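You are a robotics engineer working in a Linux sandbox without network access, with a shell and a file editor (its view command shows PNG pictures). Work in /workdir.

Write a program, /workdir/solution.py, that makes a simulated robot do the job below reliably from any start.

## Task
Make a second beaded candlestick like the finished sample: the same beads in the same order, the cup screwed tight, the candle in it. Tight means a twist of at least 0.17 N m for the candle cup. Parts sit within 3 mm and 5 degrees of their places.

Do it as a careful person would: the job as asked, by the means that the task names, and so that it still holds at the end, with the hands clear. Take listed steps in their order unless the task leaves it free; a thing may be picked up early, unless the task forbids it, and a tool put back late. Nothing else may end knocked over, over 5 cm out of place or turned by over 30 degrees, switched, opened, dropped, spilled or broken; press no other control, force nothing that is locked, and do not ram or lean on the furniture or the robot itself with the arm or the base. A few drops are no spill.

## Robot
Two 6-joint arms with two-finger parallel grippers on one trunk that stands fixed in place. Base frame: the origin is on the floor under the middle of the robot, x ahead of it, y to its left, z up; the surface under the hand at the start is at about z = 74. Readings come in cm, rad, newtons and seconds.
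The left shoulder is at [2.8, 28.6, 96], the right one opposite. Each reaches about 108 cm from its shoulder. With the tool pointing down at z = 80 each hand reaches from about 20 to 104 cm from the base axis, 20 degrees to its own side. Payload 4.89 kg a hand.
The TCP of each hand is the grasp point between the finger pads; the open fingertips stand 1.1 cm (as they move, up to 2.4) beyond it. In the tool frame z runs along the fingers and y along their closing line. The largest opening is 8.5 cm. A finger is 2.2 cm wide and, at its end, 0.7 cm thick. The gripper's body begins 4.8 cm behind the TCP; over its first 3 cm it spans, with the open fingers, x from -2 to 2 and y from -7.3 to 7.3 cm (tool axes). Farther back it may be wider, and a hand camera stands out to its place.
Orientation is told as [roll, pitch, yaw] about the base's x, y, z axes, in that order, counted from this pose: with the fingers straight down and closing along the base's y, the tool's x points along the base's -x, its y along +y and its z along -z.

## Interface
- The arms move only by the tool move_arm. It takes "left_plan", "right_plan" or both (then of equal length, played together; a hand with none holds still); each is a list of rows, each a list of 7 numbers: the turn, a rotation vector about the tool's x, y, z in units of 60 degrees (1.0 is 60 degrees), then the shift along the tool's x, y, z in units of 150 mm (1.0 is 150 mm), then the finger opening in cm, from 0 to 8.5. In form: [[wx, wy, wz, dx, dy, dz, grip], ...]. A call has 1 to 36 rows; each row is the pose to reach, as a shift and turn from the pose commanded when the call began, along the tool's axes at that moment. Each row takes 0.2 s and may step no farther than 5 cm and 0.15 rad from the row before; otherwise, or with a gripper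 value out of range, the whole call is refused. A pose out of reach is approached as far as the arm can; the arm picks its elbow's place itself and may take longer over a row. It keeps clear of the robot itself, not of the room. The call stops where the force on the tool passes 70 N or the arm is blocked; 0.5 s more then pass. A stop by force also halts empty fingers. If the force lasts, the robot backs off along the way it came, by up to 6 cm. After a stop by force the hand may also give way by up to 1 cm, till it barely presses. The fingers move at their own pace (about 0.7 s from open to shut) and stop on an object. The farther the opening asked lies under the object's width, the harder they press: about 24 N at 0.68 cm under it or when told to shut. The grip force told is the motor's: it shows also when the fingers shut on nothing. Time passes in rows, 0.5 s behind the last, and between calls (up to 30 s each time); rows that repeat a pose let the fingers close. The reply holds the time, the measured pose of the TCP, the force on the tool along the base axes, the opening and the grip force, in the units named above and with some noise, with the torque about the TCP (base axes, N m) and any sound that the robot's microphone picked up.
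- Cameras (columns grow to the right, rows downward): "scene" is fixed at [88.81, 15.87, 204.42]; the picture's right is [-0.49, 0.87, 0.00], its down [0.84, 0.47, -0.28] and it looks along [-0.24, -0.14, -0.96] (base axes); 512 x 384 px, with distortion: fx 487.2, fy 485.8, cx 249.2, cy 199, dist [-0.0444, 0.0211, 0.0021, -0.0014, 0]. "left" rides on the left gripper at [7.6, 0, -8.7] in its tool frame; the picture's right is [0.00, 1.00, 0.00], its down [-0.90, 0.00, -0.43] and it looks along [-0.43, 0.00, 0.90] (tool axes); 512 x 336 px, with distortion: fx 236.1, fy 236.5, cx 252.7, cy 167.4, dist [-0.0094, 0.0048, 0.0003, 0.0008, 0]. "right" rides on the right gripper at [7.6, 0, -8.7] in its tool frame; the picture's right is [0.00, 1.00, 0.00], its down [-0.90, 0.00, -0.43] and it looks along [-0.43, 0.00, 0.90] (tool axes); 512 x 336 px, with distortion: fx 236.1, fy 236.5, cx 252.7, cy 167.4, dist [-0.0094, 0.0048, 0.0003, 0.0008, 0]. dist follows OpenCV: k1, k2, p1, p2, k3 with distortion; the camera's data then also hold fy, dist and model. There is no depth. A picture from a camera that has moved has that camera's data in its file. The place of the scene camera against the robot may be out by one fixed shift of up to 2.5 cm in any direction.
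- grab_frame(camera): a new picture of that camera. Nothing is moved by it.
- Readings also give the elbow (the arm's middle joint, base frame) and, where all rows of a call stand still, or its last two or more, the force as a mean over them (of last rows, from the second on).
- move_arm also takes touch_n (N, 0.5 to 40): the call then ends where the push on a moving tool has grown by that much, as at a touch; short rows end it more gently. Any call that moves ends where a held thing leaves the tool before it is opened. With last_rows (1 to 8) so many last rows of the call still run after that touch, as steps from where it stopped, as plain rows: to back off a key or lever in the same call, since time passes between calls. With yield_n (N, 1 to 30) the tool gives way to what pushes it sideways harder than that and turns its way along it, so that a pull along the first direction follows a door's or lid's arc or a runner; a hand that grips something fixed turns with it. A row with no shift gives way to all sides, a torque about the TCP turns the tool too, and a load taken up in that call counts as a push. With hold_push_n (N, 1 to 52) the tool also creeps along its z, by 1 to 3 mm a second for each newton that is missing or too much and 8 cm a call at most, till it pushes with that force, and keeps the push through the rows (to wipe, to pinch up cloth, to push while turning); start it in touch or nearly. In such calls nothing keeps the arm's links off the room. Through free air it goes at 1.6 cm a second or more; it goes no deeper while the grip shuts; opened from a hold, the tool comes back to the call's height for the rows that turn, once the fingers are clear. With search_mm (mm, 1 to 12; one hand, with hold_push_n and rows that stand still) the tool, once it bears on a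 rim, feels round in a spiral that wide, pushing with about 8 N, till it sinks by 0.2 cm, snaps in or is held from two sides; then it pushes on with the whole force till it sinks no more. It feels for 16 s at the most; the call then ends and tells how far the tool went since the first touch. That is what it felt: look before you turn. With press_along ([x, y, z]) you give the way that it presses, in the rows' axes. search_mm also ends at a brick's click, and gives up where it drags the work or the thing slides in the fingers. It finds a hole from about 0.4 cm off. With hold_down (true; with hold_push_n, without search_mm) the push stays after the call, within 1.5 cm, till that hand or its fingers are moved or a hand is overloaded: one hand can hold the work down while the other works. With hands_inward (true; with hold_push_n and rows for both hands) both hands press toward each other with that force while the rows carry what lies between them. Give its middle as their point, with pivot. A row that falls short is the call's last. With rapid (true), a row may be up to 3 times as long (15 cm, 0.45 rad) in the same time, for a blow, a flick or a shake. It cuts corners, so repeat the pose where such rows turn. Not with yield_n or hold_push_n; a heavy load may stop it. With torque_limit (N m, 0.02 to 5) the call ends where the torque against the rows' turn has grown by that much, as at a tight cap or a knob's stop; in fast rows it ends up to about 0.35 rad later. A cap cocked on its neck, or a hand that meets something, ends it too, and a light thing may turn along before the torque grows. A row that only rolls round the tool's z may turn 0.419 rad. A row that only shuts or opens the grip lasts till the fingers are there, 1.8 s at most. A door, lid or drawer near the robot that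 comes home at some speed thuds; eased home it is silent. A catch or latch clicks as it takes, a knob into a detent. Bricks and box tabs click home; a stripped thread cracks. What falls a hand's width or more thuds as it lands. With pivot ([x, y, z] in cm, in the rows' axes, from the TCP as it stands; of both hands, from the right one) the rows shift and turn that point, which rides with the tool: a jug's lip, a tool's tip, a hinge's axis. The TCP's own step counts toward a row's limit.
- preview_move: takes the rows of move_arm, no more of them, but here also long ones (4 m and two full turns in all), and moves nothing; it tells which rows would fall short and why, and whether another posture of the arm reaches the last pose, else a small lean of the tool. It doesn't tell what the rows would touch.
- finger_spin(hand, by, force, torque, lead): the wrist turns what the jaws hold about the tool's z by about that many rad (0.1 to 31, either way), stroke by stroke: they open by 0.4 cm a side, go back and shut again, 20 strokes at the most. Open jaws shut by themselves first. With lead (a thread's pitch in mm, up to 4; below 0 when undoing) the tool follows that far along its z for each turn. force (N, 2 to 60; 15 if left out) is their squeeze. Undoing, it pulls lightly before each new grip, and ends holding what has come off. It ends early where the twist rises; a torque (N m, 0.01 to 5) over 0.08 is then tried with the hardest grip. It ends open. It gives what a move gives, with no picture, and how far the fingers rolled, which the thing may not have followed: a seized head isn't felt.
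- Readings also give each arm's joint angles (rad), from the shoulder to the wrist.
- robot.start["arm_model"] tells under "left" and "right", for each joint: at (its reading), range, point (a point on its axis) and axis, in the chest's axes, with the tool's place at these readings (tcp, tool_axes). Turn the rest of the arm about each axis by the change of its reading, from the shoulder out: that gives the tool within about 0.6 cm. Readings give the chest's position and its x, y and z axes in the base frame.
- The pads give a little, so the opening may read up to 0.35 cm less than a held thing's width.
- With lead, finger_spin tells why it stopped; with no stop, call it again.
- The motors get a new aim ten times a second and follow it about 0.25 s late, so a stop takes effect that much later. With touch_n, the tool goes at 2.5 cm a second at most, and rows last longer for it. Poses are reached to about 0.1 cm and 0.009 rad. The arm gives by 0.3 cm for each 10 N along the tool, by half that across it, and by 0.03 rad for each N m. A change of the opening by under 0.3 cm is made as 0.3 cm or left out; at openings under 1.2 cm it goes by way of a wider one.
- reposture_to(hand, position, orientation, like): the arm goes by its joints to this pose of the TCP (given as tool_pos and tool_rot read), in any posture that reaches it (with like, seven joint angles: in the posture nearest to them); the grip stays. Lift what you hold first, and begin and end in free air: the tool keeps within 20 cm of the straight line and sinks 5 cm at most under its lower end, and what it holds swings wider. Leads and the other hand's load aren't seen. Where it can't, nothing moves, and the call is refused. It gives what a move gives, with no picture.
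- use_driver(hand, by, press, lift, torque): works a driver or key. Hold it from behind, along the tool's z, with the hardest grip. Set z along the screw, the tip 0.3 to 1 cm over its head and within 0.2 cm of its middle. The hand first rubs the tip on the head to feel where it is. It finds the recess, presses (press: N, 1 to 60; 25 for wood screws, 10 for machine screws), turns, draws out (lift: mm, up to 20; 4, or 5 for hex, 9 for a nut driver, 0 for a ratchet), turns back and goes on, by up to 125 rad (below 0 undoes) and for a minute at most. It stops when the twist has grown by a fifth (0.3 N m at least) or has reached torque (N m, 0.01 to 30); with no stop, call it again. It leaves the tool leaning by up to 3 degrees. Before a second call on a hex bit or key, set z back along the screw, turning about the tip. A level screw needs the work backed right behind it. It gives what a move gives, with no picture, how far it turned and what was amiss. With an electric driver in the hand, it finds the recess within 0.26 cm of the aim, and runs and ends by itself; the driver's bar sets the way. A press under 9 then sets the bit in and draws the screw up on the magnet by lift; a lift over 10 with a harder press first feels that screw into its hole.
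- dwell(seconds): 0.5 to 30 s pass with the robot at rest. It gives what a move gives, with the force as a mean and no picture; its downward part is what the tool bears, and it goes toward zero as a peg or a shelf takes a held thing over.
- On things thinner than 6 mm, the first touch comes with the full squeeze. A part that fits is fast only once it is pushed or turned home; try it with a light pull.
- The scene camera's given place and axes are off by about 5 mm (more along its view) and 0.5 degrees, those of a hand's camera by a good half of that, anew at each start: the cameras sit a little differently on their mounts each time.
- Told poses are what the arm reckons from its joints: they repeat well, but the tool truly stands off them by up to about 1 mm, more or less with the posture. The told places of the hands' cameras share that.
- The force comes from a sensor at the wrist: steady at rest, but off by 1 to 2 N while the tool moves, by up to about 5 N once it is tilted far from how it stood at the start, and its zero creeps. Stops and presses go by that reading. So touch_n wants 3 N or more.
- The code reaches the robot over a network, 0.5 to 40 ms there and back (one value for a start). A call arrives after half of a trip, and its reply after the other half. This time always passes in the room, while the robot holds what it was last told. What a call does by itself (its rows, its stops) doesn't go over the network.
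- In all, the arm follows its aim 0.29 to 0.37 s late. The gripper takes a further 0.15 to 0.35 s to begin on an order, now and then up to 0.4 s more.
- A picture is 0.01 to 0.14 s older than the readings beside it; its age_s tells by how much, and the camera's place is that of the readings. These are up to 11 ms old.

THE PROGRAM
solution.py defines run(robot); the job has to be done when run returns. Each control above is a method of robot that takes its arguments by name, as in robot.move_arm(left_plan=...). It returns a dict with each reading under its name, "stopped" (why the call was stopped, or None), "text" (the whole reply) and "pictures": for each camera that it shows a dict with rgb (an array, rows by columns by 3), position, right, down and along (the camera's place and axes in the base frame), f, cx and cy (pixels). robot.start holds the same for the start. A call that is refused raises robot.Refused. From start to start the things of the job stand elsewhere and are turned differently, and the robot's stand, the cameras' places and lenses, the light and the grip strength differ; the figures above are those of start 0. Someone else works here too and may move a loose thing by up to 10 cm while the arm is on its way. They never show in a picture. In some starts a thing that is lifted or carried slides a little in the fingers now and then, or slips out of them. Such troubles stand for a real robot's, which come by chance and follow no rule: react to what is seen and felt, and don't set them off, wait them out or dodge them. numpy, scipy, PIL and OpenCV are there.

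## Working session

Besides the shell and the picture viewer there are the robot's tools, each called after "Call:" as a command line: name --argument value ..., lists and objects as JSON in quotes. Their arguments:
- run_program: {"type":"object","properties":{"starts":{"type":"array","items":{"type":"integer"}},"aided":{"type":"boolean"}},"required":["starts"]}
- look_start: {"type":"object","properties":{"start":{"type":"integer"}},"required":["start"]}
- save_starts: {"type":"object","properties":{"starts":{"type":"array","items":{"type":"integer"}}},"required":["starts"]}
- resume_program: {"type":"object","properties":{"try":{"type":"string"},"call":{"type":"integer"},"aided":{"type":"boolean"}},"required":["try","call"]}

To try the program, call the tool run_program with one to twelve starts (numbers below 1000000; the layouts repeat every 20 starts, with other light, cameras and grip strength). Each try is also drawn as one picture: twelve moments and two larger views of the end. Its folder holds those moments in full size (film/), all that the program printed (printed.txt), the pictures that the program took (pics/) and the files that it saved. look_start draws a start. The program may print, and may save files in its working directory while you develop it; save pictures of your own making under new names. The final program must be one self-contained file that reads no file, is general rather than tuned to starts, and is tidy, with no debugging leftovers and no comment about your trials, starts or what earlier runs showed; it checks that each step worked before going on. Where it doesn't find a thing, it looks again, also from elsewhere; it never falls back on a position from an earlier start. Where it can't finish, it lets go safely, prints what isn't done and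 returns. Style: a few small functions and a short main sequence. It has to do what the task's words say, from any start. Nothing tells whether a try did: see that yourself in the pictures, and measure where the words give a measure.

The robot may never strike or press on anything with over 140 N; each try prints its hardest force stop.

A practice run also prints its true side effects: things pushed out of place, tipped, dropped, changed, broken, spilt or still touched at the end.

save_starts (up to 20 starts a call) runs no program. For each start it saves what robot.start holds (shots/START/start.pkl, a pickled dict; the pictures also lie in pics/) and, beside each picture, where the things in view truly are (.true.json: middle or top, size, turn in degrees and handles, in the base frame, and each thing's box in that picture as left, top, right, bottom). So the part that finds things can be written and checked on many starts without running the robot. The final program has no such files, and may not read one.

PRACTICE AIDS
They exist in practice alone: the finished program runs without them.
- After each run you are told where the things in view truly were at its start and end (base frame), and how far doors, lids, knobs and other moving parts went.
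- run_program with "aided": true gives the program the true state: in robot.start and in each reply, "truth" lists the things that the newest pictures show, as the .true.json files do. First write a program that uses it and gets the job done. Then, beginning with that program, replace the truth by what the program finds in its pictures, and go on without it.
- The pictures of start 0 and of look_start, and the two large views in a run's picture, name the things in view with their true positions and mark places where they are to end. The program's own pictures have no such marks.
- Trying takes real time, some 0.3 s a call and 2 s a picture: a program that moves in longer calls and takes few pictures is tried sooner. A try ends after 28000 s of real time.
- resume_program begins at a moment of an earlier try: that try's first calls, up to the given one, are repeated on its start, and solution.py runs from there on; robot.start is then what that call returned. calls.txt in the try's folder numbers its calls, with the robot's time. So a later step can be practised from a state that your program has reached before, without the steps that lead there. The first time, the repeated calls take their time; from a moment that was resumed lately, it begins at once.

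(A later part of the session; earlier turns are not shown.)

```bash
cd /workdir && cat src/30_see.py src/40_arm.py
```

```text
# ---------------------------------------------------------------- finding and measuring

RING = circle(40)


def leaning(tilts, count=24):
    """Directions all round, at each of the tilts (degrees) from the vertical."""
    return [np.sin(tilt) * side + np.cos(tilt) * UP for tilt in np.radians(tilts)
            for side in circle(max(1, round(count * np.sin(tilt))))]


def surface(profile, centre, axis):
    profile = np.reshape(profile, (-1, 1, 2))
    return centre + (profile[..., :1] * RING + profile[..., 1:] * UP).reshape(-1, 3) @ frame(axis).T


def outline(view, thing, centre, axis):
    """Points on the edges that a thing shows in a view, their outward normals, and which lie on a hole."""
    sight = view.eye - centre
    pieces = sorted(thing.pieces, key=lambda piece: abs(piece[:, 1].mean() - sight @ axis))
    holes = [(r, z) for r, z in thing.holes if np.sign(z) * unit(sight - z * axis) @ axis > 0.3]
    loops = [hull(view, surface(profile, centre, axis)) for profile in pieces + holes]
    found = []
    for index, (points, pixels, normals) in enumerate(loops):
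        shown = np.ones(len(points), bool)
        covers = loops[:index] + ([] if isinstance(thing, Stick) else loops[index + 1:len(pieces)])
        for _, rim, outward in covers if index < len(pieces) else []:
            shown &= (pixels @ outward[::3].T - dot(rim, outward)[::3]).max(1) > 1.5
        found.append((points[shown], normals[shown], np.full(shown.sum(), index >= len(pieces))))
    return [np.concatenate(column) for column in zip(*found)]


def hull(view, cloud):
    """Evenly spaced points round a cloud as a view shows it, their pixels and their outward normals."""
    flat = view.pixels(cloud)
    loop = cv2.convexHull(flat.astype(np.float32), returnPoints=False)[:, 0]
    loop = np.append(loop, loop[0])
    sides = np.diff(flat[loop], axis=0)
    length = np.append(0, np.cumsum(norm(sides, axis=1)))
    marks = np.arange(0, length[-1], max(1.5, length[-1] / 300))
    points = np.stack([np.interp(marks, length, column) for column in cloud[loop].T], 1)
    return points, view.pixels(points), unit(sides)[np.searchsorted(length, marks, "right") - 1, ::-1] * (1, -1)


def edges(view, colour, pixels, normals, holes, reach):
    """How far along each normal the likeliest edge lies, and how clear it is (0 to 1)."""
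    offsets = np.arange(-reach - 1.25, reach + 1.26, 0.25)
    line = pixels[:, None] + offsets[:, None] * normals[:, None]
    strip = sum(sample(view.rgb, line + side * normals[:, None, ::-1] * (1, -1)) for side in (-1.2, -0.4, 0.4, 1.2)) / 4
    like = view.likeness[colour]
    colour_ends = (sample(like, line - 2 * normals[:, None]) - sample(like, line + 2 * normals[:, None]))[:, 3:-3]
    rows, offsets = np.arange(len(pixels)), offsets[3:-3]
    lighter = (strip[:, 6:] - strip[:, :-6]).sum(-1) > 0

    def peak(values, favour):
        slope = norm(values[:, 6:] - values[:, :-6], axis=-1) * (lighter | ~holes[:, None])
        best = np.argmax((slope * favour)[:, 2:-2], 1) + 2
        before, here, after = (slope[rows, best + k] for k in (-2, 0, 2))
        shift = 0.25 * (before - after) / np.minimum(before - 2 * here + after, -1e-6)
        return offsets[best] + shift.clip(-0.5, 0.5), here * (np.abs(shift) < 1.5)

    rough, strength = peak(strip, np.exp(-0.5 * (offsets / reach) ** 2) * (0.3 + colour_ends.clip(0) * ~holes[:, None]))
    fine, _ = peak(strip ** 2.2, np.abs(offsets - rough[:, None]) < 0.9)
    return fine, np.minimum(strength / (6 + 0.07 * strip.mean((1, 2))), 1) ** 2


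def misfit(view, thing, centre, axis, reach):
    """The outline's points in view, how their pixels move as they do, their errors and their weights."""
    points, normals, holes = outline(view, thing, centre, axis)
    pixels = view.pixels(points)
    shown = sample(view.clear, pixels) > 0.9
    shown[:1] |= not shown.any()
    points, normals, holes, pixels = points[shown], normals[shown], holes[shown], pixels[shown]
    error, clarity = edges(view, thing.colour, pixels, normals, holes, reach)
    slopes = dot(view.pixels(points + 0.001 * np.eye(3)[:, None]) - pixels, normals).T / 0.001
    return points, slopes, error, clarity / (1 + (3 * error / reach) ** 2) ** 2


def fit(views, thing, spread, pose=None, reaches=(7, 6, 5, 4, 3, 2, 2, 2)):
    """Centre and axis that lay the outline on the views' edges. spread: how far x, y, z and the lean may be off."""
    centre, axis = pose or (thing.centre, thing.axis)
    spread, moved = np.append(spread, spread[3]), np.zeros(5)
    sideways = frame(axis)[:, :2]
    for reach in reaches:
        prior = 1 / ((spread * reach / 2) ** 2 + moved ** 2 / 4)
        matrix, pull = np.diag(prior), -prior * moved
        for view in views:
            points, slopes, error, weight = misfit(view, thing, centre, axis, reach)
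            rows = np.hstack([slopes, np.cross(points - centre, slopes) @ sideways])
            matrix, pull = matrix + rows.T * weight @ rows / 2, pull + rows.T @ (weight * error) / 2
        step = np.linalg.solve(matrix, pull)
        centre, axis, moved = centre + step[:3], turn(sideways @ step[3:]) @ axis, moved + step
    return centre, axis


def contrast(view, like, mask, thing, centre, axis, shifts):
    """How well a thing's outline, moved by each of the shifts, encloses a patch of its colour (up to 1)."""
    points, normals, holes = outline(view, thing, centre, axis)
    pixels, normals = view.pixels(points[~holes]), normals[~holes]
    inner, outer = pixels - 1.5 * normals, pixels + 2 * normals
    moves = (view.pixels(centre + shifts) - view.pixels(centre))[:, None]
    return ((sample(like, inner + moves) - sample(like, outer + moves)) * sample(mask, outer + moves)).mean(1)


def grid(span, step):
    steps = np.arange(-span, span + step / 2, step)
    return np.stack(np.meshgrid(steps, steps, 0, indexing="ij"), -1)[:, :, 0]


def without(view, things, first=0):
    """The view's clear pixels, less those of the things, from the given piece of each on."""
    mask = view.clear.copy()
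    for thing in things:
        for piece in thing.pieces[first:]:
            view.cover(mask, surface(piece, thing.centre, thing.axis))
    return mask


def spot(view, thing, around, span, sticks=()):
    """Places (score, centre, axis) near a point where a view seems to show the thing at rest, the best first."""
    mask = without(view, sticks, 0 if thing.colour in ("yellow", "orange", "cream", "white", "black") else 1)
    like = cv2.GaussianBlur(view.likeness[thing.colour] * mask, (0, 0), 0.8)
    plane = grid(span, 0.3) + (*around[:2], BOARD + 1)
    flat = view.at(like, plane)
    blobs = cv2.GaussianBlur(flat, (0, 0), thing.radius * 2) - cv2.GaussianBlur(flat, (0, 0), thing.radius * 4)
    peaks = (blobs == cv2.dilate(blobs, np.ones((7, 7)))) & (blobs > 0.08)
    shifts = grid(max(0.8, min(thing.top, 3) / 2 + thing.radius / 4), 0.15).reshape(-1, 3)
    shape = thing.dome if isinstance(thing, Stick) else thing
    places = []
    for peak in plane[peaks][np.argsort(-blobs[peaks])[:5]]:
        trials = []
        for axis in leaning(thing.rests, 6 if thing.is_bead else 24):
            height = TABLE if isinstance(thing, Stick) else (TABLE + BOARD) / 2 + thing.depth(axis)
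            seen = max(height, peak[2])
            centre = view.eye + (peak - view.eye) * (seen - view.eye[2]) / (peak[2] - view.eye[2])
            centre[2] = height
            scores = contrast(view, like, mask, shape, centre, axis, shifts) - 0.04 * thing.top * (axis[2] < 1)
            trials.append((scores.max(), centre + shifts[scores.argmax()], axis))
        places.append(max(trials, key=lambda trial: trial[0]))
    return sorted(places, key=lambda place: -place[0])


def borne_out(view, thing, pose=None):
    """The share of a thing's outline that lies on edges of the view."""
    weights = misfit(view, thing, *(pose or (thing.centre, thing.axis)), 3)[3]
    return weights.sum() / max(len(weights), 15)


def measure(views, thing, spread):
    """Set a thing's centre and axis to what suits the views best, whichever way it leans."""
    def evidence(centre, axis, reach=3):
        return sum((misfit(view, thing, centre, axis, reach)[3] - 0.35).sum() for view in views)

    first = fit(views, thing, spread)
    others = [max(leaning([tilt]), key=lambda axis: evidence(first[0], axis, 6))
              for tilt in range(0, max(thing.rests) + 1, 18)]
    poses = [fit(views, thing, (*spread[:3], 0.2), (thing.centre, axis)) for axis in others]
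    best = max(poses, key=lambda pose: evidence(*pose))
    thing.centre, thing.axis = best if evidence(*best) > evidence(*first) + 4 else first
    if thing.is_bead and thing.axis[2] < 0:
        thing.axis = -thing.axis


def calibrate(views, stick):
    """The error of a hand camera's mount, from views of the stick out of different poses."""
    total = np.zeros(9)
    prior = 1 / np.array([0.3] * 3 + [0.007] * 3 + [2, 2, 0.01]) ** 2
    for reach in (9, 9, 7, 7, 5, 4, 3, 2.5, 2, 2, 2):
        matrix, pull = np.diag(prior), -prior * total
        for view in views:
            points, slopes, error, weight = misfit(view, stick, stick.centre, UP, reach)
            rows = np.hstack([-slopes @ view.axes, -np.cross(points - view.eye, slopes) @ view.axes, slopes])
            matrix, pull = matrix + rows.T * weight @ rows, pull + rows.T @ (weight * error)
        step = np.linalg.solve(matrix, pull)
        total, stick.centre = total + step, stick.centre + step[6:]
        for view in views:
            view.remount(step[:6])
    return total[:6]


def shown_at(view, part, centre):
    """How well a view shows an upright part at a place (up to 1), by its colour and its width."""
    toward = unit((view.eye - centre) * (1, 1, 0))
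    side, like = np.cross(UP, toward), view.likeness[part.colour] * view.clear
    face = [centre + 0.45 * part.width * (np.cos(a) * toward + np.sin(a) * side) + UP * up * part.top
            for a in np.linspace(-1, 1, 7) for up in (0, 0.25, 0.5)]
    flanks = [centre + side * s * (part.width / 2 + 0.35) for s in (-1, 1)]
    return view.at(like, np.array(face)).mean() - 0.4 * view.at(like, np.array(flanks)).mean()


def read_beads(view, centre, beads):
    """The full stack of beads, from the foot up, that suits a view best; None if it leaves a bead in doubt."""
    @lru_cache(maxsize=None)
    def score(part, level):
        return shown_at(view, part, centre + UP * (level + part.seat))

    stacks, full = [(0.0, 1.0, Stick.DOME, [])], []
    while stacks:
        stacks = [(total + part.rise * score(part, level), min(least, score(part, level)),
                   round(level + part.rise, 2), parts + [part])
                  for total, least, level, parts in stacks for part in beads if part not in parts]
        stacks.sort(key=lambda stack: -stack[0] / (stack[2] - Stick.DOME))
        full += [stack for stack in stacks if 0.4 < Stick.TIP - stack[2] <= 1.5]
        stacks = [stack for stack in stacks if Stick.TIP - stack[2] > 1.5][:10]
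    _, least, _, parts = max(full, key=lambda stack: stack[0], default=(0, 0, 0, None))
    return parts if least > 0.25 else None

# ---------------------------------------------------------------- arms

def finger_reach(opening):
    """How far the fingertips stand beyond the TCP; they swing on an arc."""
    return 1.1 + 5.7 * (np.sqrt(1 - (opening / 11.43 - 0.1045) ** 2) - 0.768)


def hand_balls(opening):
    """Balls (x, y, z, radius) in the tool frame that cover the hand; the first twelve are the fingers."""
    half, tip = opening / 2, finger_reach(opening)
    fingers = [(x, s * (half + r), tip - back, r + 0.1) for s in (-1, 1) for x in (-0.6, 0.6)
               for back, r in ((0.5, 0.4), (1.5, 0.65), (2.8, 0.7))]
    links = [(0, s * y, z, r) for s in (-1, 1)
             for y, z, r in ((half + 1.8, tip - 5, 1.6), (half / 2 + 4, -4.6, 1.9), (5.2, -7, 2.1), (2, -7.6, 2.4))]
    wrist = [(0, 0, z, 4.2) for z in (-12, -16, -20, -24, -27.5)]
    return np.array(fingers + links + wrist + [(8.3, 0, -10, 2.1), (5.5, 0, -11.6, 1), (-4, 0, -10, 2.7)])


def finger_hulls(opening):
    """Convex clouds in the tool frame that cover what the hand's camera sees of the hand."""
    half, tip = opening / 2, finger_reach(opening)
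    pad = [(1.15, half, tip), (1.15, half + 0.8, tip), (1.15, half, tip - 3.8), (1.4, half + 2.2, tip - 3)]
    link = [(1.4, half + 0.2, tip - 3.8), (1.6, half + 2.2, tip - 2.8), (2, half / 2 + 5.5, -3.5), (2, 7.3, -6),
            (2, half / 2, -4.6)]
    palm = [(2, y, z) for y in (-7, 7) for z in (-5.4, -7)]
    return [np.concatenate([np.multiply(cloud, (x, y, 1)) for x in (-1, 1)]) for y in (-1, 1) for cloud in (pad, link, palm)]


def gap_to(balls, obstacles):
    """Least gap between balls (..., n, 4) and upright cylinders (x, y, radius, top)."""
    side = norm(balls[..., None, :2] - obstacles[:, :2], axis=-1) - obstacles[:, 2]
    over = balls[..., 2:3] - obstacles[:, 3]
    gap = np.hypot(np.maximum(side, 0), np.maximum(over, 0)) + np.minimum(np.maximum(side, over), 0)
    return (gap - balls[..., 3:]).min((-1, -2))


class Arm:
    """Kinematics, clearance and moves of one arm. pos and rot are the pose that it was last told."""

    def __init__(self, robot, name):
        self.robot, self.name, self.side = robot, name, 1 if name == "left" else -1
        model = robot.start["arm_model"][name]
        point = np.array(model["point"] + [model["tcp"]]) + robot.start["chest position"]
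        self.base, self.limits = point[0], np.array(model["range"])[[0, 1, 3, 4, 5, 6]]
        self.across = (point[[1, 4, 5]] - point[0]) @ model["axis"][1]
        self.upper, self.fore = norm(np.cross(point[[3, 4]] - point[[1, 3]], model["axis"][1]), axis=1)
        self.knuckle, self.tool = np.abs(np.array(model["axis"][5:]) @ (point[7] - point[5]))
        self.opening, self.mount = OPEN, None       # mount: the camera's error, once it is known
        self.bias = np.zeros(3)                     # how far off its aim the last part went on, in the tool frame
        self.take(robot.start, stopped=True)
        self.release()

    def take(self, reply, stopped):
        """Note a reply. After a stop the arm's aim is where it stands."""
        self.reply = reply
        pos = np.array(reply[self.name + "_tool_pos"], float)
        rot = Rotation.from_euler("xyz", reply[self.name + "_tool_rot"]).as_matrix() @ TOOL_DOWN
        self.measured = pos, rot
        share = 1 if stopped else 0.15
        if stopped:
            self.pos, self.rot = pos, rot
        self.pos = self.pos + share * (pos - self.pos)
        self.rot = turn(share * rotvec(rot @ self.rot.T)) @ self.rot

    def reading(self, what):
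        return np.array(self.reply[f"{self.name}_{what}"])

    def snap(self):
        """A view from the hand's camera, with the fingers blanked."""
        view = View(self.robot.grab_frame(camera=self.name)["pictures"][self.name])
        if self.mount is not None:
            view.remount(self.mount)
        pos, rot = self.measured
        for cloud in finger_hulls(self.reading("grip_width")):
            view.cover(view.clear, pos + cloud @ rot.T)
        return view

    def hold(self, part):
        """Note how a part sits in the hand: its centre (offset) and its axis (stem) in the tool frame."""
        pos, rot = self.measured
        self.held, self.offset, self.stem = part, (part.centre - pos) @ rot, part.axis @ rot
        self.load = part.balls()
        self.load[:, :3] = (self.load[:, :3] - pos) @ rot

    def carry_along(self):
        """Put the held part where the hand now has it."""
        pos, rot = self.measured
        self.held.centre, self.held.axis = pos + rot @ self.offset, rot @ self.stem

    def release(self):
        self.held, self.load, self.picked_at = None, np.zeros((0, 4)), None

    def is_empty(self):
        return self.reading("grip_width") < 0.6

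    def grips(self, part):
        return abs(self.reading("grip_width") - part.width + 0.1) < 0.35 and self.reading("grasp_force") > 5

    def azimuth(self, point):
        return np.arctan2(point[1] - self.base[1], point[0] - self.base[0])

    def joints(self, pos, rot):
        """Joint angles for tool poses, with the elbow up; NaN where out of reach or near a limit."""
        x, z = rot[..., 0], rot[..., 2]
        wrist = pos - self.tool * z - self.base
        with np.errstate(invalid="ignore"):
            azimuth = np.arctan2(wrist[..., 1], wrist[..., 0]) - np.arcsin(self.across[2] / norm(wrist[..., :2], axis=-1))
            out = np.stack([np.cos(azimuth), np.sin(azimuth), 0 * azimuth], -1)
            across = np.cross(UP, out)
            knuckle = unit(np.cross(z, across))
            wrist = wrist - self.knuckle * knuckle
            far, high = dot(wrist, out), wrist[..., 2]
            elbow = np.arccos((far ** 2 + high ** 2 - self.upper ** 2 - self.fore ** 2) / (2 * self.upper * self.fore))
        shoulder = np.arctan2(far, high) - np.arctan2(self.fore * np.sin(elbow), self.upper + self.fore * np.cos(elbow))
        q = np.stack([-self.side * azimuth, shoulder, elbow,
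                      shoulder + elbow + np.arctan2(knuckle[..., 2], dot(knuckle, out)),
                      np.arccos(np.clip(-self.side * dot(z, across), -1, 1)),
                      -self.side * np.arctan2(dot(np.cross(x, knuckle), z), -dot(x, knuckle))], -1)
        good = ((q > self.limits[:, 0] + 0.08) & (q < self.limits[:, 1] - 0.08)).all(-1)
        return np.where((good & (elbow > 0.2) & (np.sin(q[..., 4]) > 0.35))[..., None], q, np.nan)

    def links(self, q):
        """Tool positions, tool rotations and balls that cover the arm, for rows of joint angles."""
        q = q.T[..., None]
        out = np.concatenate([np.cos(q[0]), -self.side * np.sin(q[0]), 0 * q[0]], 1)
        across = np.cross(UP, out)

        def leaning(angle):
            return np.sin(angle) * out + np.cos(angle) * UP

        elbow = self.base + self.upper * leaning(q[1])
        wrist = elbow + self.fore * leaning(q[1] + q[2])
        knuckle = leaning(q[1] + q[2] - q[3] + np.pi / 2)
        z = np.sin(q[4]) * np.cross(across, knuckle) - self.side * np.cos(q[4]) * across
        x = -np.cos(q[5]) * knuckle + self.side * np.sin(q[5]) * np.cross(z, knuckle)
        upper, fore, hand = (across * a for a in self.across)
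        centres = [self.base + upper + t * (elbow - self.base) for t in (0.5, 0.75, 1)]
        centres += [elbow + fore + t * (wrist - elbow) for t in np.linspace(0, 1, 8)]
        centres += [wrist + fore + t * (hand - fore) for t in (-0.25, 0.5)]
        centres += [wrist + hand + t * knuckle for t in (-2, 2, 6)]
        radii = np.broadcast_to(np.array([7] * 4 + [5] * 8 + [4.4] * 4)[:, None], (len(x), 16, 1))
        return (wrist + hand + self.knuckle * knuckle + self.tool * z, np.stack([x, np.cross(z, x), z], -1),
                np.concatenate([np.stack(centres, 1), radii], -1))

    def clearance(self, q, obstacles, opening=None):
        """Least gap of arm, hand and load to the obstacles; behind the fingers also to the table and the trunk."""
        pos, rot, arm = self.links(q)
        local = np.concatenate([self.load, hand_balls(self.opening if opening is None else opening)])
        hand = np.repeat(local[None], len(q), 0)
        hand[..., :3] = pos[:, None] + local[:, :3] @ rot.transpose(0, 2, 1)
        balls = np.concatenate([hand, arm], 1)
        body = balls[:, len(self.load) + 12:]
        floor = (body[..., 2] - body[..., 3]).min(1) - TABLE - 1.0
        trunk = (np.maximum(hand[..., 0] - 23, hand[..., 2] - 92) - hand[..., 3]).min(1)
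        return np.minimum(gap_to(balls, obstacles), np.minimum(floor, trunk))

    def rate(self, pos, rot, obstacles, opening=None, margin=1.0):
        """Cost of each pose, from the way there and the lack of room; infinite if it can't be taken."""
        q = self.joints(pos, rot)
        cost, good = np.full(len(q), np.inf), np.isfinite(q[:, 0])
        if good.any():
            gap = self.clearance(q[good], obstacles, opening)
            cramped = np.maximum(0, 1 - gap / (margin + 2)) + np.maximum(0, 0.5 - q[good, 2])
            way = np.abs(q[good] - self.angles()).max(1)
            cost[good] = np.where(gap > margin, 0.3 * way + cramped + 0.1 * np.abs(q[good, 5]), np.inf)
        return cost

    def angles(self):
        return self.reading("joint angles")[[0, 1, 3, 4, 5, 6]]

    def follow(self, positions, rotations, **options):
        """Go through the poses, one for each row. Tells whether the last one was reached without a stop."""
        while len(positions):
            turns = rotvec(self.rot.T @ rotations[:36])
            count = np.argmax(np.append(norm(turns, axis=1) > 2.9, True))
            rows = [[*(w / np.radians(60)), *((p - self.pos) @ self.rot / 15), self.opening]
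                    for w, p in zip(turns[:count], positions)]
            reply = self.robot.move_arm(**{self.name + "_plan": np.array(rows).tolist()}, **options)
            self.pos, self.rot = positions[count - 1], rotations[count - 1]
            stopped = bool(reply["stopped"]) or norm(reply[self.name + "_tool_pos"] - self.pos) > 0.6
            self.take(reply, stopped)
            if self.held and self.is_empty():
                raise Failed(f"the {self.held.name} slipped out of the fingers")
            if stopped:
                return False
            positions, rotations = positions[count:], rotations[count:]
        return True

    def line(self, pos, rot=None, step=2.5, hold=0, **options):
        """Move the TCP straight, in rows of at most step."""
        swing = np.zeros(3) if rot is None else rotvec(rot @ self.rot.T)
        count = int(max(norm(pos - self.pos) / step, norm(swing) / 0.12)) + 1
        share = np.minimum(np.arange(1, count + hold + 1) / count, 1)[:, None]
        return self.follow(self.pos + share * (pos - self.pos), turn(share * swing) @ self.rot, **options)

    def grip(self, opening):
        self.opening = opening
        self.line(self.pos)
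        return float(self.reading("grip_width"))

    def ladder(self, q):
        """Joint angles that raise the tool straight up by 2 cm a rung; beyond its reach the arm rises from the shoulder."""
        pos, rot, _ = self.links(q[None])
        rungs = [q]
        for rung in self.joints(pos + np.arange(2, 35, 2)[:, None] * UP, rot):
            rungs.append(rung if np.abs(rung - rungs[-1]).max() < 0.3 else rungs[-1] - (0, 0.025, 0, 0.025, 0, 0))
        return rungs

    def route(self, goal, obstacles):
        """Joint angles, row by row, of the shortest clear way, raised at either end as far as needed."""
        start = self.joints(self.pos, self.rot)
        start = start if np.isfinite(start[0]) else self.angles()
        up, down = self.ladder(start), self.ladder(goal)
        best, best_gap = None, -np.inf
        wanted = min(2.0, self.clearance(np.array([start, goal]), obstacles).min() - 0.1)
        lifts = (0, 2, 4, 7, 11, 17)
        for first, last in sorted(((a, b) for a in lifts for b in lifts), key=sum):
            path = np.concatenate([up[:first + 1], np.linspace(up[first], down[last], 60), down[last::-1]])
            pos, rot, _ = self.links(path)
            steps = np.maximum(norm(np.diff(pos, axis=0), axis=1) / 4.2,
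                               norm(rotvec(rot[1:] @ rot[:-1].transpose(0, 2, 1)), axis=1) / 0.135)
            done = np.append(0, np.cumsum(steps + 1e-9))
            pace = np.repeat([0.4] + [1.0] * int(done[-1]) + [0.6, 0.2], 2)
            marks = done[-1] * np.cumsum(pace) / pace.sum()
            path = np.stack([np.interp(marks, done, angle) for angle in path.T], 1)
            sag = min(pos[0, 2], pos[-1, 2], TABLE + 12) - pos[:, 2].min()
            gap = min(self.clearance(path, obstacles).min(), 2.5 - 3 * sag)
            if gap > best_gap:
                best, best_gap = path[1::2], gap
            if gap >= wanted:
                break
        if best_gap < min(wanted - 0.5, 0.5):
            raise Failed(f"no clear way for the {self.name} arm")
        return best

    def travel(self, pos, rot, obstacles, opening=None):
        """Go to a pose through free air."""
        goal = self.joints(pos, rot)
        if not np.isfinite(goal[0]):
            raise Failed(f"a pose is out of the {self.name} arm's reach")
        self.opening = self.opening if opening is None else opening
        path = np.concatenate([self.route(goal, obstacles), [goal] * SETTLE])
        if not self.follow(*self.links(path)[:2]):
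            raise Failed(f"the {self.name} arm was stopped on its way")
```

```bash
cd /workdir && cat src/50_bench.py
```

```text
# ---------------------------------------------------------------- the table

YAWS = turn(np.radians(np.arange(0, 360, 7.5))[:, None] * UP)
STANCES = np.array([swing(UP, lean) @ yaw @ TOOL_DOWN for lean in leaning((0, 15, 30, 45)) for yaw in YAWS[::2]])
WIDE, NEAR, SIDE, AHEAD = (-2, 0, 33), (6, 0, 8), (-3, 0, 13), (0, 0, 4.5)     # a view's target in the tool frame
VIVID = ("red", "orange", "pink", "purple", "teal", "green")


def lookouts(scene):
    """Points all over the mat, which the scene camera shows; the first two lie in its halves, the third between them."""
    plane = grid(75, 1) + (65, 10, TABLE)
    mat = cv2.morphologyEx(np.uint8(scene.at(scene.likeness["mat"], plane) > 0.5), cv2.MORPH_OPEN, np.ones((3, 3)))
    if mat.sum() < 300:
        raise Failed("the mat is not in sight")
    patch = cv2.connectedComponents(cv2.dilate(mat, np.ones((7, 7))))[1] * mat
    points = plane[patch == np.bincount(patch[mat > 0]).argmax()]
    middle, (first, second), angle = cv2.minAreaRect(np.float32(points[:, :2]))
    axes = turn(np.radians(angle + 90 * (second > first)) * UP)
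    return [(*middle, TABLE) + axes @ (along, across, 0) for along, across in
            ((-18, 0), (18, 0), (0, 0), (-32, -14), (-32, 14), (0, 18), (32, 14), (32, -14), (0, -18))]


def is_beaded(view, centre):
    """Whether bright colours stand over a foot; None if the view doesn't show enough of its stem."""
    stem = centre + np.linspace(Stick.DOME, Stick.TIP, 40)[:, None] * UP + 0.7 * circle(8)[:, None]
    shown = view.at(view.clear, stem).mean()
    vivid = view.at(view.clear * sum(view.likeness[colour] for colour in VIVID), stem).mean()
    return bool(vivid > 0.2 * shown) if shown > 0.6 else None


class Bench:
    """The table as it was last seen, and the arm that is at work on it."""

    def __init__(self, robot):
        self.arms = [Arm(robot, name) for name in ("left", "right")]
        self.arm, self.wide = self.arms[0], None
        self.beads, self.cup, self.candle = kit()
        self.loose = self.beads + [self.cup, self.candle]
        self.sticks = self.stick, self.sample = Stick("foot"), Stick("sample", 1.95, 28)
        self.lookouts = []

    def obstacles(self, *skip):
        """Cylinders that the arm at work keeps clear of. Till the sticks are found, one covers all the table."""
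        cylinders = [(*arm.pos[:2], 12, 150) for arm in self.arms if arm is not self.arm]
        if self.stick.centre is None:
            return np.array(cylinders + [(0, 0, 200, TABLE + self.sample.top)])
        return np.array(cylinders + [cylinder for thing in [*self.sticks, *self.loose] for cylinder in (
            () if thing.centre is None or thing in skip or thing is self.arm.held else thing.cylinders())])

    def park(self):
        """Draw the arm at work back and up, to its own side."""
        arm = self.arm
        azimuth = arm.azimuth(self.lookouts[2]) + arm.side * 0.9
        arm.travel(arm.base + turn(azimuth * UP) @ (44, 0, 16), turn(azimuth * UP) @ TOOL_DOWN, self.obstacles())

    def use(self, arm):
        if arm is not self.arm:
            self.park()
            self.arm = arm

    def work_at(self, point, shunned=()):
        """Set the arm to work that best reaches a point and the stick; its camera is calibrated the first time."""
        self.use(min(self.arms, key=lambda arm: 6 * shunned.count(arm) + (arm is not self.arm) + max(
            apart(point, arm.base) - 5, apart(self.stick.centre, arm.base), 76)))
        if self.arm.mount is None:
            self.calibrate()

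    def look(self, target, local, yaw=None, pitch=0):
        """A view with the target at a place in the tool frame: from above, or as near a yaw and pitch as can be."""
        arm, places = self.arm, target - STANCES @ local
        off = np.arccos(np.minimum(-STANCES[:, 2, 2], 1))
        if yaw is not None:
            wanted = turn((arm.azimuth(target) + np.radians(yaw)) * UP) @ turn((0, -np.radians(pitch), 0)) @ TOOL_DOWN
            off = off / 2 * (pitch == 0) + norm(rotvec(STANCES @ wanted.T), axis=1)
        best = cheapest(arm.rate(places, STANCES, self.obstacles(), OPEN) + 3 * off, "pose to look from")
        arm.travel(places[best], STANCES[best], self.obstacles(), OPEN)
        return arm.snap()

    def look_at_side(self, stick, yaw):
        view = self.look(stick.centre + 12 * UP, SIDE, yaw, 30)
        self.follow_sticks(view)
        return view

    def find_sticks(self):
        """Look the mat over for the two brass feet, the bare one and the sample's, and for the loose parts."""
        views, feet, points = [], {False: [], True: [], None: []}, list(self.lookouts)
        while points:
            point = points.pop(0)
            self.use(min(self.arms, key=lambda arm: max(apart(point, arm.base), 70) + (arm is not self.arm)))
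            views.append(self.look(point, WIDE, 110 * (len(views) // 3) or None))
            for score, centre, _ in spot(views[-1], self.stick, point, 45):
                if score > 0.33 and views[-1].on_mat(centre):
                    feet[is_beaded(views[-1], centre)].append((score, *centre))
            if len(views) > 1 and feet[False] and feet[True]:
                self.stick.centre, self.sample.centre = (np.array(max(feet[beaded])[1:]) for beaded in (False, True))
                return [self.notice(view) for view in views]
            if len(views) in (2, 4, 6):
                known = np.reshape(feet[False] + feet[True], (-1, 4))[:, 1:]
                points[:0] = [np.array(place[1:]) for place in sorted(feet[None], reverse=True)
                              if (apart(known, place[1:]) > 5).all()][:1]
        raise Failed("the bare foot and the sample were not both found")

    def follow_sticks(self, view):
        """Give each stick in view the place that suits the view best. Tells whether one was moved."""
        moved = False
        for stick, other in (self.sticks, self.sticks[::-1]):
            seen = [centre for score, centre, _ in spot(view, stick, stick.centre, 16)
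                    if score > 0.3 and apart(centre, stick.centre) < apart(centre, other.centre)]
            if seen:
                poses = [fit([view], stick.foot, (0.5, 0.5, 0.01, 0.001), (start, UP)) for start in (stick.centre, seen[0])]
                centre = poses[np.argmax([borne_out(view, stick.foot, pose) for pose in poses] + np.array([0.05, 0]))][0]
                moved |= apart(centre, stick.centre) > 1.5
                stick.centre = centre * (1, 1, 0) + TABLE * UP
        return moved

    def calibrate(self):
        """Find the error of the hand camera's mount from five views of the stick."""
        for _ in range(4):
            views = []
            for yaw, pitch in ((0, 0), (0, -30), (-90, 0), (0, 30), (90, 0)):
                views.append(self.look(self.stick.centre + self.stick.top * UP, AHEAD, yaw, pitch))
                if self.follow_sticks(views[-1]):
                    break
            else:
                mount = calibrate(views, self.stick)
                if min(borne_out(view, self.stick) for view in views) > 0.4:
                    self.arm.mount = mount
                    return
        raise Failed("the foot could not be measured")

    def read_sample(self):
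        """The sample's beads from the foot up, once two sides of it read alike."""
        self.work_at(self.sample.centre)
        readings = []
        for yaw in (0, -45, 45, -90, 90, 20, -20):
            readings.append(read_beads(self.look_at_side(self.sample, yaw), self.sample.centre, self.beads))
            if readings[-1] and readings[-1] in readings[:-1]:
                return readings[-1]
        raise Failed("the sample's beads could not be read")

    def notice(self, view, doubted=()):
        """Bring the places of things up to date from a wide view. Each place goes to the part that suits it best."""
        self.wide, places = view, []
        self.follow_sticks(view)
        clear = without(view, self.sticks)
        for part in self.loose:
            if part.score and view.at(clear, part.centre + (part.radius + 0.5) * circle(12)).min() < 0.5:
                places.append((part.score, part, part.centre, part.axis))
            usual = 0.75 if part.is_bead and part.colour != "black" else 0.5
            places += [(score / usual * (1 if view.on_mat(centre) else 0.6), part, centre, axis)
                       for score, centre, axis in spot(view, part, view.eye, 55, self.sticks)
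                       if sum(other is part and apart(place, centre) < 2 for other, place in doubted) < 2]
            part.score = 0.0
        for score, part, centre, axis in sorted(places, key=lambda place: -place[0]):
            taken = any(other.score and apart(other.centre, centre) < 1.8 for other in self.loose)
            if score > 0.4 and not part.score and not taken:
                part.score, part.centre, part.axis = score, centre, axis

    def locate(self, part, shunned):
        """Look for a part, where it was and then all over the mat, till a near view bears it out. Gives that view."""
        doubted, points = [], [part.centre] * 2 * (part.centre is not None) + self.lookouts * 2
        for count, point in enumerate(points):
            yaw = 110 * (count + len(shunned)) or None
            target = part.centre if part.score else point
            self.work_at(target, shunned)
            self.notice(self.look(target, WIDE, yaw), doubted)
            if not part.score or apart(part.centre, target) > 12:
                continue
            view = self.look(part.centre + max(0, part.top * part.axis[2] - 1.5) * UP, NEAR, yaw)
            for score, part.centre, part.axis in spot(view, part, part.centre, 4, self.sticks)[:1]:
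                measure([view], part, (0.4, 0.4, 0.3, 0.1))
                if score > 0.25 and borne_out(view, part) > 0.4:
                    return view
            doubted.append((part, part.centre))
            part.score = 0.0
        raise Failed(f"the {part.name} was not found")

    def free_places(self, near):
        """The best places on bare mat: near a point, well away from tall things and in easy reach from above."""
        points = grid(40, 2).reshape(-1, 3) + (*near[:2], TABLE)
        patch = np.concatenate([radius * circle(16) for radius in (1, 2.5, 4, 5)])
        mat = cv2.blur(self.wide.likeness["mat"], (5, 5)) * self.wide.clear
        points = points[self.wide.at(mat, points[:, None] + patch).min(1) > 0.5]
        tall = np.array([cylinder[:2] for cylinder in self.obstacles() if cylinder[3] > TABLE + 6])
        room = norm(points[:, None, :2] - tall, axis=-1).min(1)
        strain = np.abs(apart(points, self.arm.base) - 58)
        cost = apart(points, near) + 4 * np.maximum(strain - 18, 0) + 3 * np.maximum(18 - room, 0)
        return list(islice((point for point in points[np.argsort(cost)] if np.isfinite(
            self.arm.rate(point + 2.4 * UP, YAWS[::4] @ TOOL_DOWN, self.obstacles(), OPEN)).sum() > 3), 25))

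    def shows_on_stick(self, part, height):
        """Whether a look from one side or another shows the part on the stick, with its centre at a height."""
        return any(shown_at(self.look_at_side(self.stick, yaw), part, self.stick.centre + height * UP) > 0.3
                   for yaw in (0, 60, -60))
```

```bash
cd /workdir && cat src/60_job.py; cat dev/build.sh dev/ed.py dev/trace.py dev/xb.py
```

```text
# ---------------------------------------------------------------- handling

GRASPS = np.array([yaw @ turn((0, pitch, 0)) @ TOOL_DOWN
                   for yaw in YAWS for pitch in np.radians(np.arange(-60, 61, 7.5)) for _ in range(3)])
ASIDE = np.resize((0, -0.55, 0.55), len(GRASPS))    # how far the pads' middle lies beside the point of contact
PLAY = 1.1                                          # how much wider than a part the fingers open
LIFT = 4 * UP
AIMS = ((6.5, 2.5, 3.0), (1.5, -1.0, 3.0))          # the stick's top from the held part's end, in the tool frame
SEARCH = np.concatenate([[(0, 0, 0)], 0.15 * circle(6), 0.3 * circle(12)])


def grasps(part, tip_level, view):
    """TCP places and costs of all the grasps at one hold; the view shows the boards and pegs under the fingertips."""
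    axis = part.axis @ GRASPS
    if part.is_bead:
        axis = axis * np.where(axis[:, 2:] > 0, -1, 1)
    edge = ASIDE[:, None] + np.linspace(-1.1, 1.1, 5)
    overhang = -(edge * axis[:, :1]).min(1)
    level = 0 * overhang + part.waist if tip_level is None else tip_level + overhang + 0.75 * np.maximum(-axis[:, 2], 0)
    contact = part.centre + level[:, None] * part.axis
    sides = np.outer((-1, 1), part.width / 2 + np.array([0.45, 0.85, 1.25])).reshape(-1, 1)
    tips = contact[:, None, None] + edge[..., None, None] * GRASPS[:, None, None, :, 0] + (
        sides * GRASPS[:, None, :, 1] + 0.5 * GRASPS[:, None, :, 2])[:, None]
    under = tips * (1, 1, 0) + TABLE * UP
    floor = np.where(view.at(view.likeness["mat"], under) > 0.5, TABLE, BOARD)
    depth = np.minimum(0.5 + (tips[..., 2] - floor - 0.15).min((1, 2)) / -GRASPS[:, 2, 2], 0.75)
    pegs = view.at(view.likeness["wood"], under + (PEG - TABLE - 0.3) * UP).mean((1, 2))
    pitch, lean = np.arccos(np.minimum(-GRASPS[:, 2, 2], 1)), np.arccos(np.clip(-axis[:, 2], -1, 1))
    skew = np.abs(axis[:, 1])
    drop = np.maximum(part.bottom + overhang - depth * axis[:, 2] - level, 0)
    local = np.stack([ASIDE, 0 * ASIDE, np.maximum(depth, 0.3) - finger_reach(part.width)], 1)
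    body = hand_balls(part.width + PLAY)[12:]
    room = (dot(body[:, :3] + local[:, None], axis[:, None]) - body[:, 3]).min(1) + level - part.bottom
    cost = (4 * (0.75 - depth) + 6 * np.maximum(0.3 - depth, 0) + 15 * pegs + 0.6 * np.abs(ASIDE) + 4 * skew
            + pitch ** 2 + 3 * (pitch > 0.01) * (part.axis[2] == 1)
            + np.where(room > 1.3, lean ** 2 + 2 * drop, 7 + 3 * np.maximum(lean - 2, 0)))
    rounded = part.is_bead and part.top > 0.75 * part.radius and part.top < part.radius
    cost[(skew > (0.6 if rounded else 0.15)) | (lean > 2) & (tip_level is not None)] = np.inf
    return contact + (GRASPS @ local[..., None])[..., 0], cost


def best_grasp(bench, part, view, failed):
    """The best grasp that the arm can come to and lift from, unlike those that failed: its rotation, place and start."""
    for part.width, tip_level in part.holds:
        places, cost = grasps(part, tip_level, view)
        starts = places - (3.3 + part.top) * GRASPS[..., 2]
        for rot in failed:
            cost += 2 * np.maximum(0, np.abs(GRASPS[..., 1] @ rot[:, 1]) - 0.8) / 0.2
        cost[np.isnan(bench.arm.joints(places, GRASPS)[:, 0])] = np.inf
        some = np.argsort(cost)[:min(600, np.isfinite(cost).sum())]
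        cost = cost[some] + sum(bench.arm.rate(poses[some], GRASPS[some], bench.obstacles(part), part.width + PLAY, 0.1)
                                for poses in (places, starts, places + LIFT)) / 2
        if np.isfinite(cost).any():
            break
    best = some[cheapest(cost, f"grasp of the {part.name}")]
    return GRASPS[best], places[best], starts[best]


def settle(part, slack):
    """Take a part that leans by less than slack degrees as upright, on the mat or a board if it is that near."""
    if part.axis[2] > np.cos(np.radians(slack)):
        part.axis, floor = UP, part.centre[2] + part.bottom
        nearest = min((TABLE, BOARD), key=lambda height: abs(height + 0.1 - floor))
        part.centre = part.centre + (nearest - floor) * UP * (abs(nearest + 0.1 - floor) < 0.3)


def pick_up(bench, part, shunned, failed):
    """Find a part, measure it from two places, grip it, see how it sits in the fingers and lift it."""
    views = [bench.locate(part, shunned)]
    arm, slack = bench.arm, 7 + 3 * len(failed)
    for _ in range(3):
        settle(part, slack)
        rot, place, start = best_grasp(bench, part, views[0], failed)
        if len(views) > 1 and norm(start - arm.pos) < 1.5 and norm(rotvec(rot @ arm.rot.T)) < 0.3:
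            break
        arm.travel(start, rot, bench.obstacles(), part.width + PLAY)
        views.append(arm.snap())
        measure(views, part, (0.3, 0.3, 0.3, 0.1))
        if min(borne_out(view, part) for view in views) < 0.4:
            raise Failed(f"the {part.name} is not where it was seen")
    else:
        settle(part, slack)
        rot, place, start = best_grasp(bench, part, views[0], failed)
        arm.travel(start, rot, bench.obstacles())
    failed.append(rot)
    arm.line(start, rot)
    arrived = arm.line(place, step=0.4, hold=1, touch_n=5) or norm(arm.pos - place) < 0.25
    if arrived:
        arm.grip(0)
    if not (arrived and arm.grips(part)):
        arm.grip(part.width + PLAY)
        arm.line(start)
        raise Failed(f"the {part.name} was not gripped")
    part.centre = part.centre - (part.centre - arm.measured[0]) @ rot[:, 1] * rot[:, 1]
    part.centre, part.axis = fit([arm.snap()], part, (0.12, 0.12, 0.04, 0.01))
    arm.hold(part)
    arm.picked_at = arm.pos, arm.rot
    arm.line(arm.pos + LIFT, step=1)


def let_go(arm, way):
    """Open the fingers a little and draw them back from the part."""
    part = arm.held
    arm.carry_along()
    arm.release()
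    arm.grip(part.width + PLAY)
    arm.line(arm.pos - way * arm.rot[:, 2], step=1.5)


def resting_pose(bench):
    """A pose that puts the held part on free mat: upright if the grasp allows, else lying, its top toward the arm.
    Where no place is free, the pose in which it was picked up."""
    arm, part = bench.arm, bench.arm.held
    stem = -arm.stem if part.is_bead and arm.stem[2] > 0 else arm.stem
    points, upright = bench.free_places(part.centre), swing(arm.rot @ stem, UP) @ arm.rot
    for tilt in np.radians(part.rests):
        rots = YAWS @ turn(tilt * unit(np.cross(UP, upright[:, 2]))) @ upright
        for point in points:
            places = point + part.depth(rots[0] @ stem) * UP - rots @ arm.offset
            cost = 4 * (rots @ stem) @ unit((point - arm.base) * (1, 1, 0)) + sum(
                arm.rate(places + shift, rots, bench.obstacles(), part.width + PLAY, 0.1)
                for shift in (0, LIFT, -(3.3 + part.top) * rots[..., 2]))
            if np.isfinite(cost).any():
                return places[np.argmin(cost)], rots[np.argmin(cost)]
    return arm.picked_at


def set_down(bench):
    arm, (place, rot) = bench.arm, resting_pose(bench)
    arm.travel(place + LIFT, rot, bench.obstacles())
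    if arm.line(place + 0.8 * UP, step=0.5, touch_n=5):
        arm.line(place - 0.3 * UP, step=0.15, touch_n=3.5)
    let_go(arm, 3.3 + arm.held.top)


def check_hold(arm, view):
    """Measure anew how the part sits in the fingers; one that has slid or turned there has to be gripped again."""
    part, offset = arm.held, arm.offset
    arm.carry_along()
    part.centre, part.axis = fit([view], part, (0.04, 0.04, 0.2, 0.03))
    slid = norm((part.centre - arm.measured[0]) @ arm.measured[1] - offset) > 0.25 or borne_out(view, part) < 0.3
    if slid or part.axis[2] < np.cos(np.radians(6)):
        raise Failed(f"the {part.name} has slid in the fingers")


def aim(bench):
    """Hover over the stick, measure its top and the held part, and give the TCP's place at which the two meet."""
    arm, part, stick = bench.arm, bench.arm.held, bench.stick
    rots, end = YAWS @ TOOL_DOWN, arm.offset + part.bottom * arm.stem
    for attempt in range(4):
        top = stick.centre + stick.top * UP
        cost = sum(arm.rate(top - rots @ (end + shift), rots, bench.obstacles(stick)) for shift in (*AIMS, (0, 0, -3)))
        rot = rots[cheapest(cost + attempt * (rots[..., 0] @ arm.rot[:, 0]), "pose over the stick")]
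        views = []
        for shift in AIMS:
            arm.travel(top - rot @ (end + shift), rot, bench.obstacles())
            views.append(arm.snap())
            check_hold(arm, views[-1])
            views[-1].clear = without(views[-1], [part])
            if bench.follow_sticks(views[-1]):
                break
        else:
            centre, axis = fit(views, stick, (0.4, 0.4, 0.05, 0.005))
            if min(borne_out(view, stick, (centre, axis)) for view in views) > 0.35:
                stick.centre = (centre + stick.top * axis) * (1, 1, 0) + TABLE * UP
                arm.hold(part)
                return stick.centre + stick.top * UP + arm.rot @ (arm.bias - arm.offset - part.bottom * arm.stem)
    raise Failed("the stick could not be measured")


def feel(arm, meet, depth):
    """Let the held part down to a depth under a place, or till it touches. Gives the depth that it came to."""
    arm.line(meet * (1, 1, 0) + arm.pos * UP, hold=1)
    if arm.line(meet + 0.5 * UP, step=0.4, touch_n=4):
        arm.line(meet - depth * UP, step=0.15, hold=1, touch_n=4)
    return meet[2] - arm.measured[0][2]


def feel_on(arm, meet, depth, enough):
    """Try place after place round the aim till the held part sinks deep enough."""
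    for offset in SEARCH:
        if feel(arm, meet + offset, depth) > enough:
            arm.bias = (arm.bias + 0.6 * offset @ arm.rot).clip(-0.15, 0.15)
            return
        arm.line(arm.pos + 0.6 * UP)
    arm.line(arm.pos + 2.5 * UP)
    raise Failed(f"the {arm.held.name} did not go on")


def thread_bead(bench, meet):
    """Put the bead on the rod, take it down as far as the hand can go and let it slide home."""
    arm, stick = bench.arm, bench.stick
    feel_on(arm, meet, 1.3, 0.9)
    way = min(stick.top - stick.level - 0.2, 5.5)
    arm.line(arm.pos + (meet[2] - way - arm.pos[2]) * UP, step=0.4, touch_n=6)
    let_go(arm, way + 3)


def screw_cup(bench, meet):
    """Set the cup on the rod's end, which it is once it sinks deeper than beside its hole, and screw it tight."""
    arm = bench.arm
    rim = feel(arm, meet + 0.55 * arm.rot[:, 1], 1.0)
    arm.line(arm.pos + 0.6 * UP)
    feel_on(arm, meet, rim + 0.9, rim + 0.33)
    arm.release()
    tight = False
    for _ in range(4):
        reply = arm.robot.finger_spin(hand=arm.name, by=31, force=15, torque=0.3, lead=1.0)
        arm.take(reply, stopped=True)
        tight = "rose to the torque" in reply["text"]
        if tight:
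            break
    arm.grip(bench.cup.width + 2)
    arm.line(arm.pos + 5 * UP, step=1.5)
    if not tight:
        raise Failed("the cup did not come tight")


def set_candle(bench, meet):
    """Lower the candle into the cup till it stands on the cup's floor."""
    arm = bench.arm
    feel_on(arm, meet, 2.5, 1.5)
    let_go(arm, 6.5)


def recover(bench):
    """After a step that failed: set down what is still held, or note where it was lost."""
    arm = bench.arm
    if arm.held and not arm.is_empty():
        set_down(bench)
    elif arm.held:
        arm.carry_along()
        arm.held.centre[2], arm.held.score = TABLE + 1, 0.0
        arm.release()


def add(bench, part, put_on):
    """Fetch a part and put it on the stick, till it is seen to sit there. One that isn't upright is stood up first."""
    shunned, failed = [], []
    for _ in range(10):
        try:
            recover(bench)
            pick_up(bench, part, shunned, failed)
            if bench.arm.rot[2, 2] > -0.999 or bench.arm.stem[2] > -0.995:
                continue
            put_on(bench, aim(bench))
            if bench.shows_on_stick(part, bench.stick.seat(part)):
                bench.loose.remove(part)
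                return bench.stick.add(part)
            part.centre, part.score = bench.stick.centre, 0.0
        except (Failed, bench.arm.robot.Refused) as trouble:
            print(f"Trying again: {trouble}.")
            shunned.append(bench.arm)
    raise Failed(f"the {part.name} is not on the stick")


def run(robot):
    bench = Bench(robot)
    try:
        bench.lookouts = lookouts(View(robot.start["pictures"]["scene"]))
        bench.use(bench.arms[1])
        bench.find_sticks()
        for part in bench.read_sample():
            add(bench, part, thread_bead)
        add(bench, bench.cup, screw_cup)
        add(bench, bench.candle, set_candle)
        print("The candlestick is finished.")
    except (Failed, robot.Refused) as trouble:
        done = ", ".join(part.name for part in bench.stick.parts) or "nothing"
        print(f"The candlestick is not finished: {trouble}. Fitted so far: {done}.")
    for step in (recover, Bench.park):
        try:
            step(bench)
        except (Failed, robot.Refused) as trouble:
            print(f"The hand is not clear: {trouble}.")
#!/bin/sh
cd /workdir; if [ "$1" = final ]; then cat src/*.py > solution.py; else cat src/*.py dev/trace.py $1 > solution.py; fi; python3 -c "import ast;ast.parse(open('/workdir/solution.py').read())"; wc -l solution.py
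def sub(path, old, new):
    path='/workdir/src/'+path
    s=open(path).read(); assert s.count(old)==1,(path,old,s.count(old)); open(path,'w').write(s.replace(old,new))
def block(path, start, end, new):
    path='/workdir/src/'+path
    s=open(path).read(); assert s.count(start)==1,(start,s.count(start)); a=s.index(start); b=s.index(end,a+len(start)) if end else len(s)
    open(path,'w').write(s[:a]+new+s[b:])


# ------------------------------------------------ dev trace
import sys, functools, traceback, time as _time, pickle as _pk
_out=open('notes.txt','w'); _S={'T':{},'clock':0,'calls':0,'pics':0,'log':[]}
def _say(*a): print(f"{_S['clock']:6.1f} c{_S['calls']} p{_S['pics']}",*a,file=_out,flush=True)
def _tn(t):
    w=t.name.split()
    return {'cup':'candle cup','foot':'bare candlestick foot','sample':'finished sample candlestick'}.get(t.name) or (f'small {w[0]} bead' if len(w)>1 and w[1]=='small' else t.name)
def _r(x,n=2): return np.round(np.array(x,float),n).tolist()
def _err(t):
    if t.centre is None: return f'{t.name} None'
    s=f"{t.name} {_r(t.centre)} tilt {np.degrees(np.arccos(np.clip(t.axis[2],-1,1))):.1f}"
    T=_S['T'].get(_tn(t))
    return s+(f" err {_r((t.centre-T['centre'])[:2 if isinstance(t,Stick) else 3])} true tilt {T['tilt']}" if T else '')
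class _Robot:
    def __init__(s,r): s.r=r; s.start=r.start; s.Refused=r.Refused
    def __getattr__(s,n):
        def call(**k):
            rep=getattr(s.r,n)(**k); _S['calls']+=1; _S['clock']=rep.get('clock',_S['clock'])
            for t in rep.get('truth') or []: _S['T'][t['name']]=t
            if n=='grab_frame': _S['pics']+=1
            if rep.get('heard'): _say('   heard',rep['heard'])
            if rep.get('stopped') and 'touch_n' not in k or 'left the' in str(rep.get('stopped')): _say('   STOP',n,rep['stopped'])
            if n=='finger_spin': _say('   spin',[l for l in rep['text'].split('\n') if 'rad' in l][:2],rep[k['hand']+'_tool_pos'])
            return rep
        return call
def _wrap(owner,name,after):
    f=getattr(owner,name) if isinstance(owner,type) else globals()[name]
    @functools.wraps(f)
    def g(*a,**k):
        try: r=f(*a,**k)
        except Failed as e: _say(name,'FAILED',e); raise
        m=after(r,*a,**k)
        if m: _say(name,m)
        return r
    setattr(owner,name,g) if isinstance(owner,type) else globals().__setitem__(name,g)
def _snap(r,arm):
    _S['log'].append(dict(pic=_S['pics'],call=_S['calls'],cam=arm.name,pose=arm.measured,w=float(arm.reading('grip_width')),mount=arm.mount,truth=dict(_S['T'])))
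    _pk.dump(_S['log'],open('log.pkl','wb'))
_wrap(Arm,'snap',_snap)
_wrap(Bench,'find_sticks',lambda r,b:[_err(s) for s in b.sticks])
_wrap(Bench,'follow_sticks',lambda r,b,v:r and ['MOVED']+[_err(s) for s in b.sticks])
_wrap(Bench,'calibrate',lambda r,b:(b.arm.name,_r(b.arm.mount,3),_err(b.stick)))
_wrap(Bench,'locate',lambda r,b,p,*a:(b.arm.name,_err(p),round(p.score,2),round(float(borne_out(r,p)),2)))
_wrap(Bench,'shows_on_stick',lambda r,b,p,*a:(p.name,r))
_wrap(None,'read_beads',lambda r,*a:str(r and [p.name[:-5] for p in r]))
_wrap(None,'measure',lambda r,v,p,*a:len(v)>1 and (_err(p),_r([borne_out(x,p) for x in v])))
_wrap(None,'best_grasp',lambda r,b,p,*a:(f"yaw {np.degrees(np.arctan2(-r[0][0,1],r[0][1,1])):.0f} pitch {np.degrees(np.arcsin(r[0][2,0])):.0f} off",_r((p.centre-r[1])@r[0])))
_wrap(None,'pick_up',lambda r,b,p,*a:(_err(p),'offset',_r(b.arm.offset),'stem',_r(b.arm.stem),float(b.arm.reading('grip_width'))))
_wrap(None,'set_down',lambda r,b:_r(b.arm.pos))
_wrap(None,'aim',lambda r,b:(_err(b.arm.held),_err(b.stick),'offset',_r(b.arm.offset),'stem',_r(b.arm.stem)))
_wrap(None,'feel',lambda r,arm,m,d:(_r(m),round(float(r),2),_r(arm.reading('force'),1)))
_wrap(None,"shown_at",lambda r,v,p,c:sys._getframe(2).f_code.co_name=="<genexpr>" and (p.name,round(float(r),2)))
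_wrap(None,"check_hold",lambda r,arm,v:(_r((arm.held.centre-arm.measured[0])@arm.measured[1]-arm.offset),round(float(borne_out(v,arm.held)),2)))
_wrap(None,'let_go',lambda r,arm,*a:_r(arm.pos))
_wrap(None,'add',lambda r,b,p,*a:p.name+' DONE\n')
_run=run
def run(robot):
    try: _run(_Robot(robot))
    except Exception: traceback.print_exc(file=_out); _out.flush(); print(traceback.format_exc()[-600:])
    _say('END')
# xb.py EXPERIMENT SHOT : src + experiment, with the arm model of a saved start
import pickle,numpy as np,json,sys,glob
m=pickle.load(open(f'/workdir/shots/{sys.argv[2]}/start.pkl','rb'))['arm_model']
m=json.loads(json.dumps(m,default=lambda a:np.array(a).tolist()))
s=''.join(open(f).read() for f in sorted(glob.glob('/workdir/src/*.py')))
open('/workdir/solution.py','w').write(s+open(sys.argv[1]).read().replace('%r',repr(m))); print('built')
```

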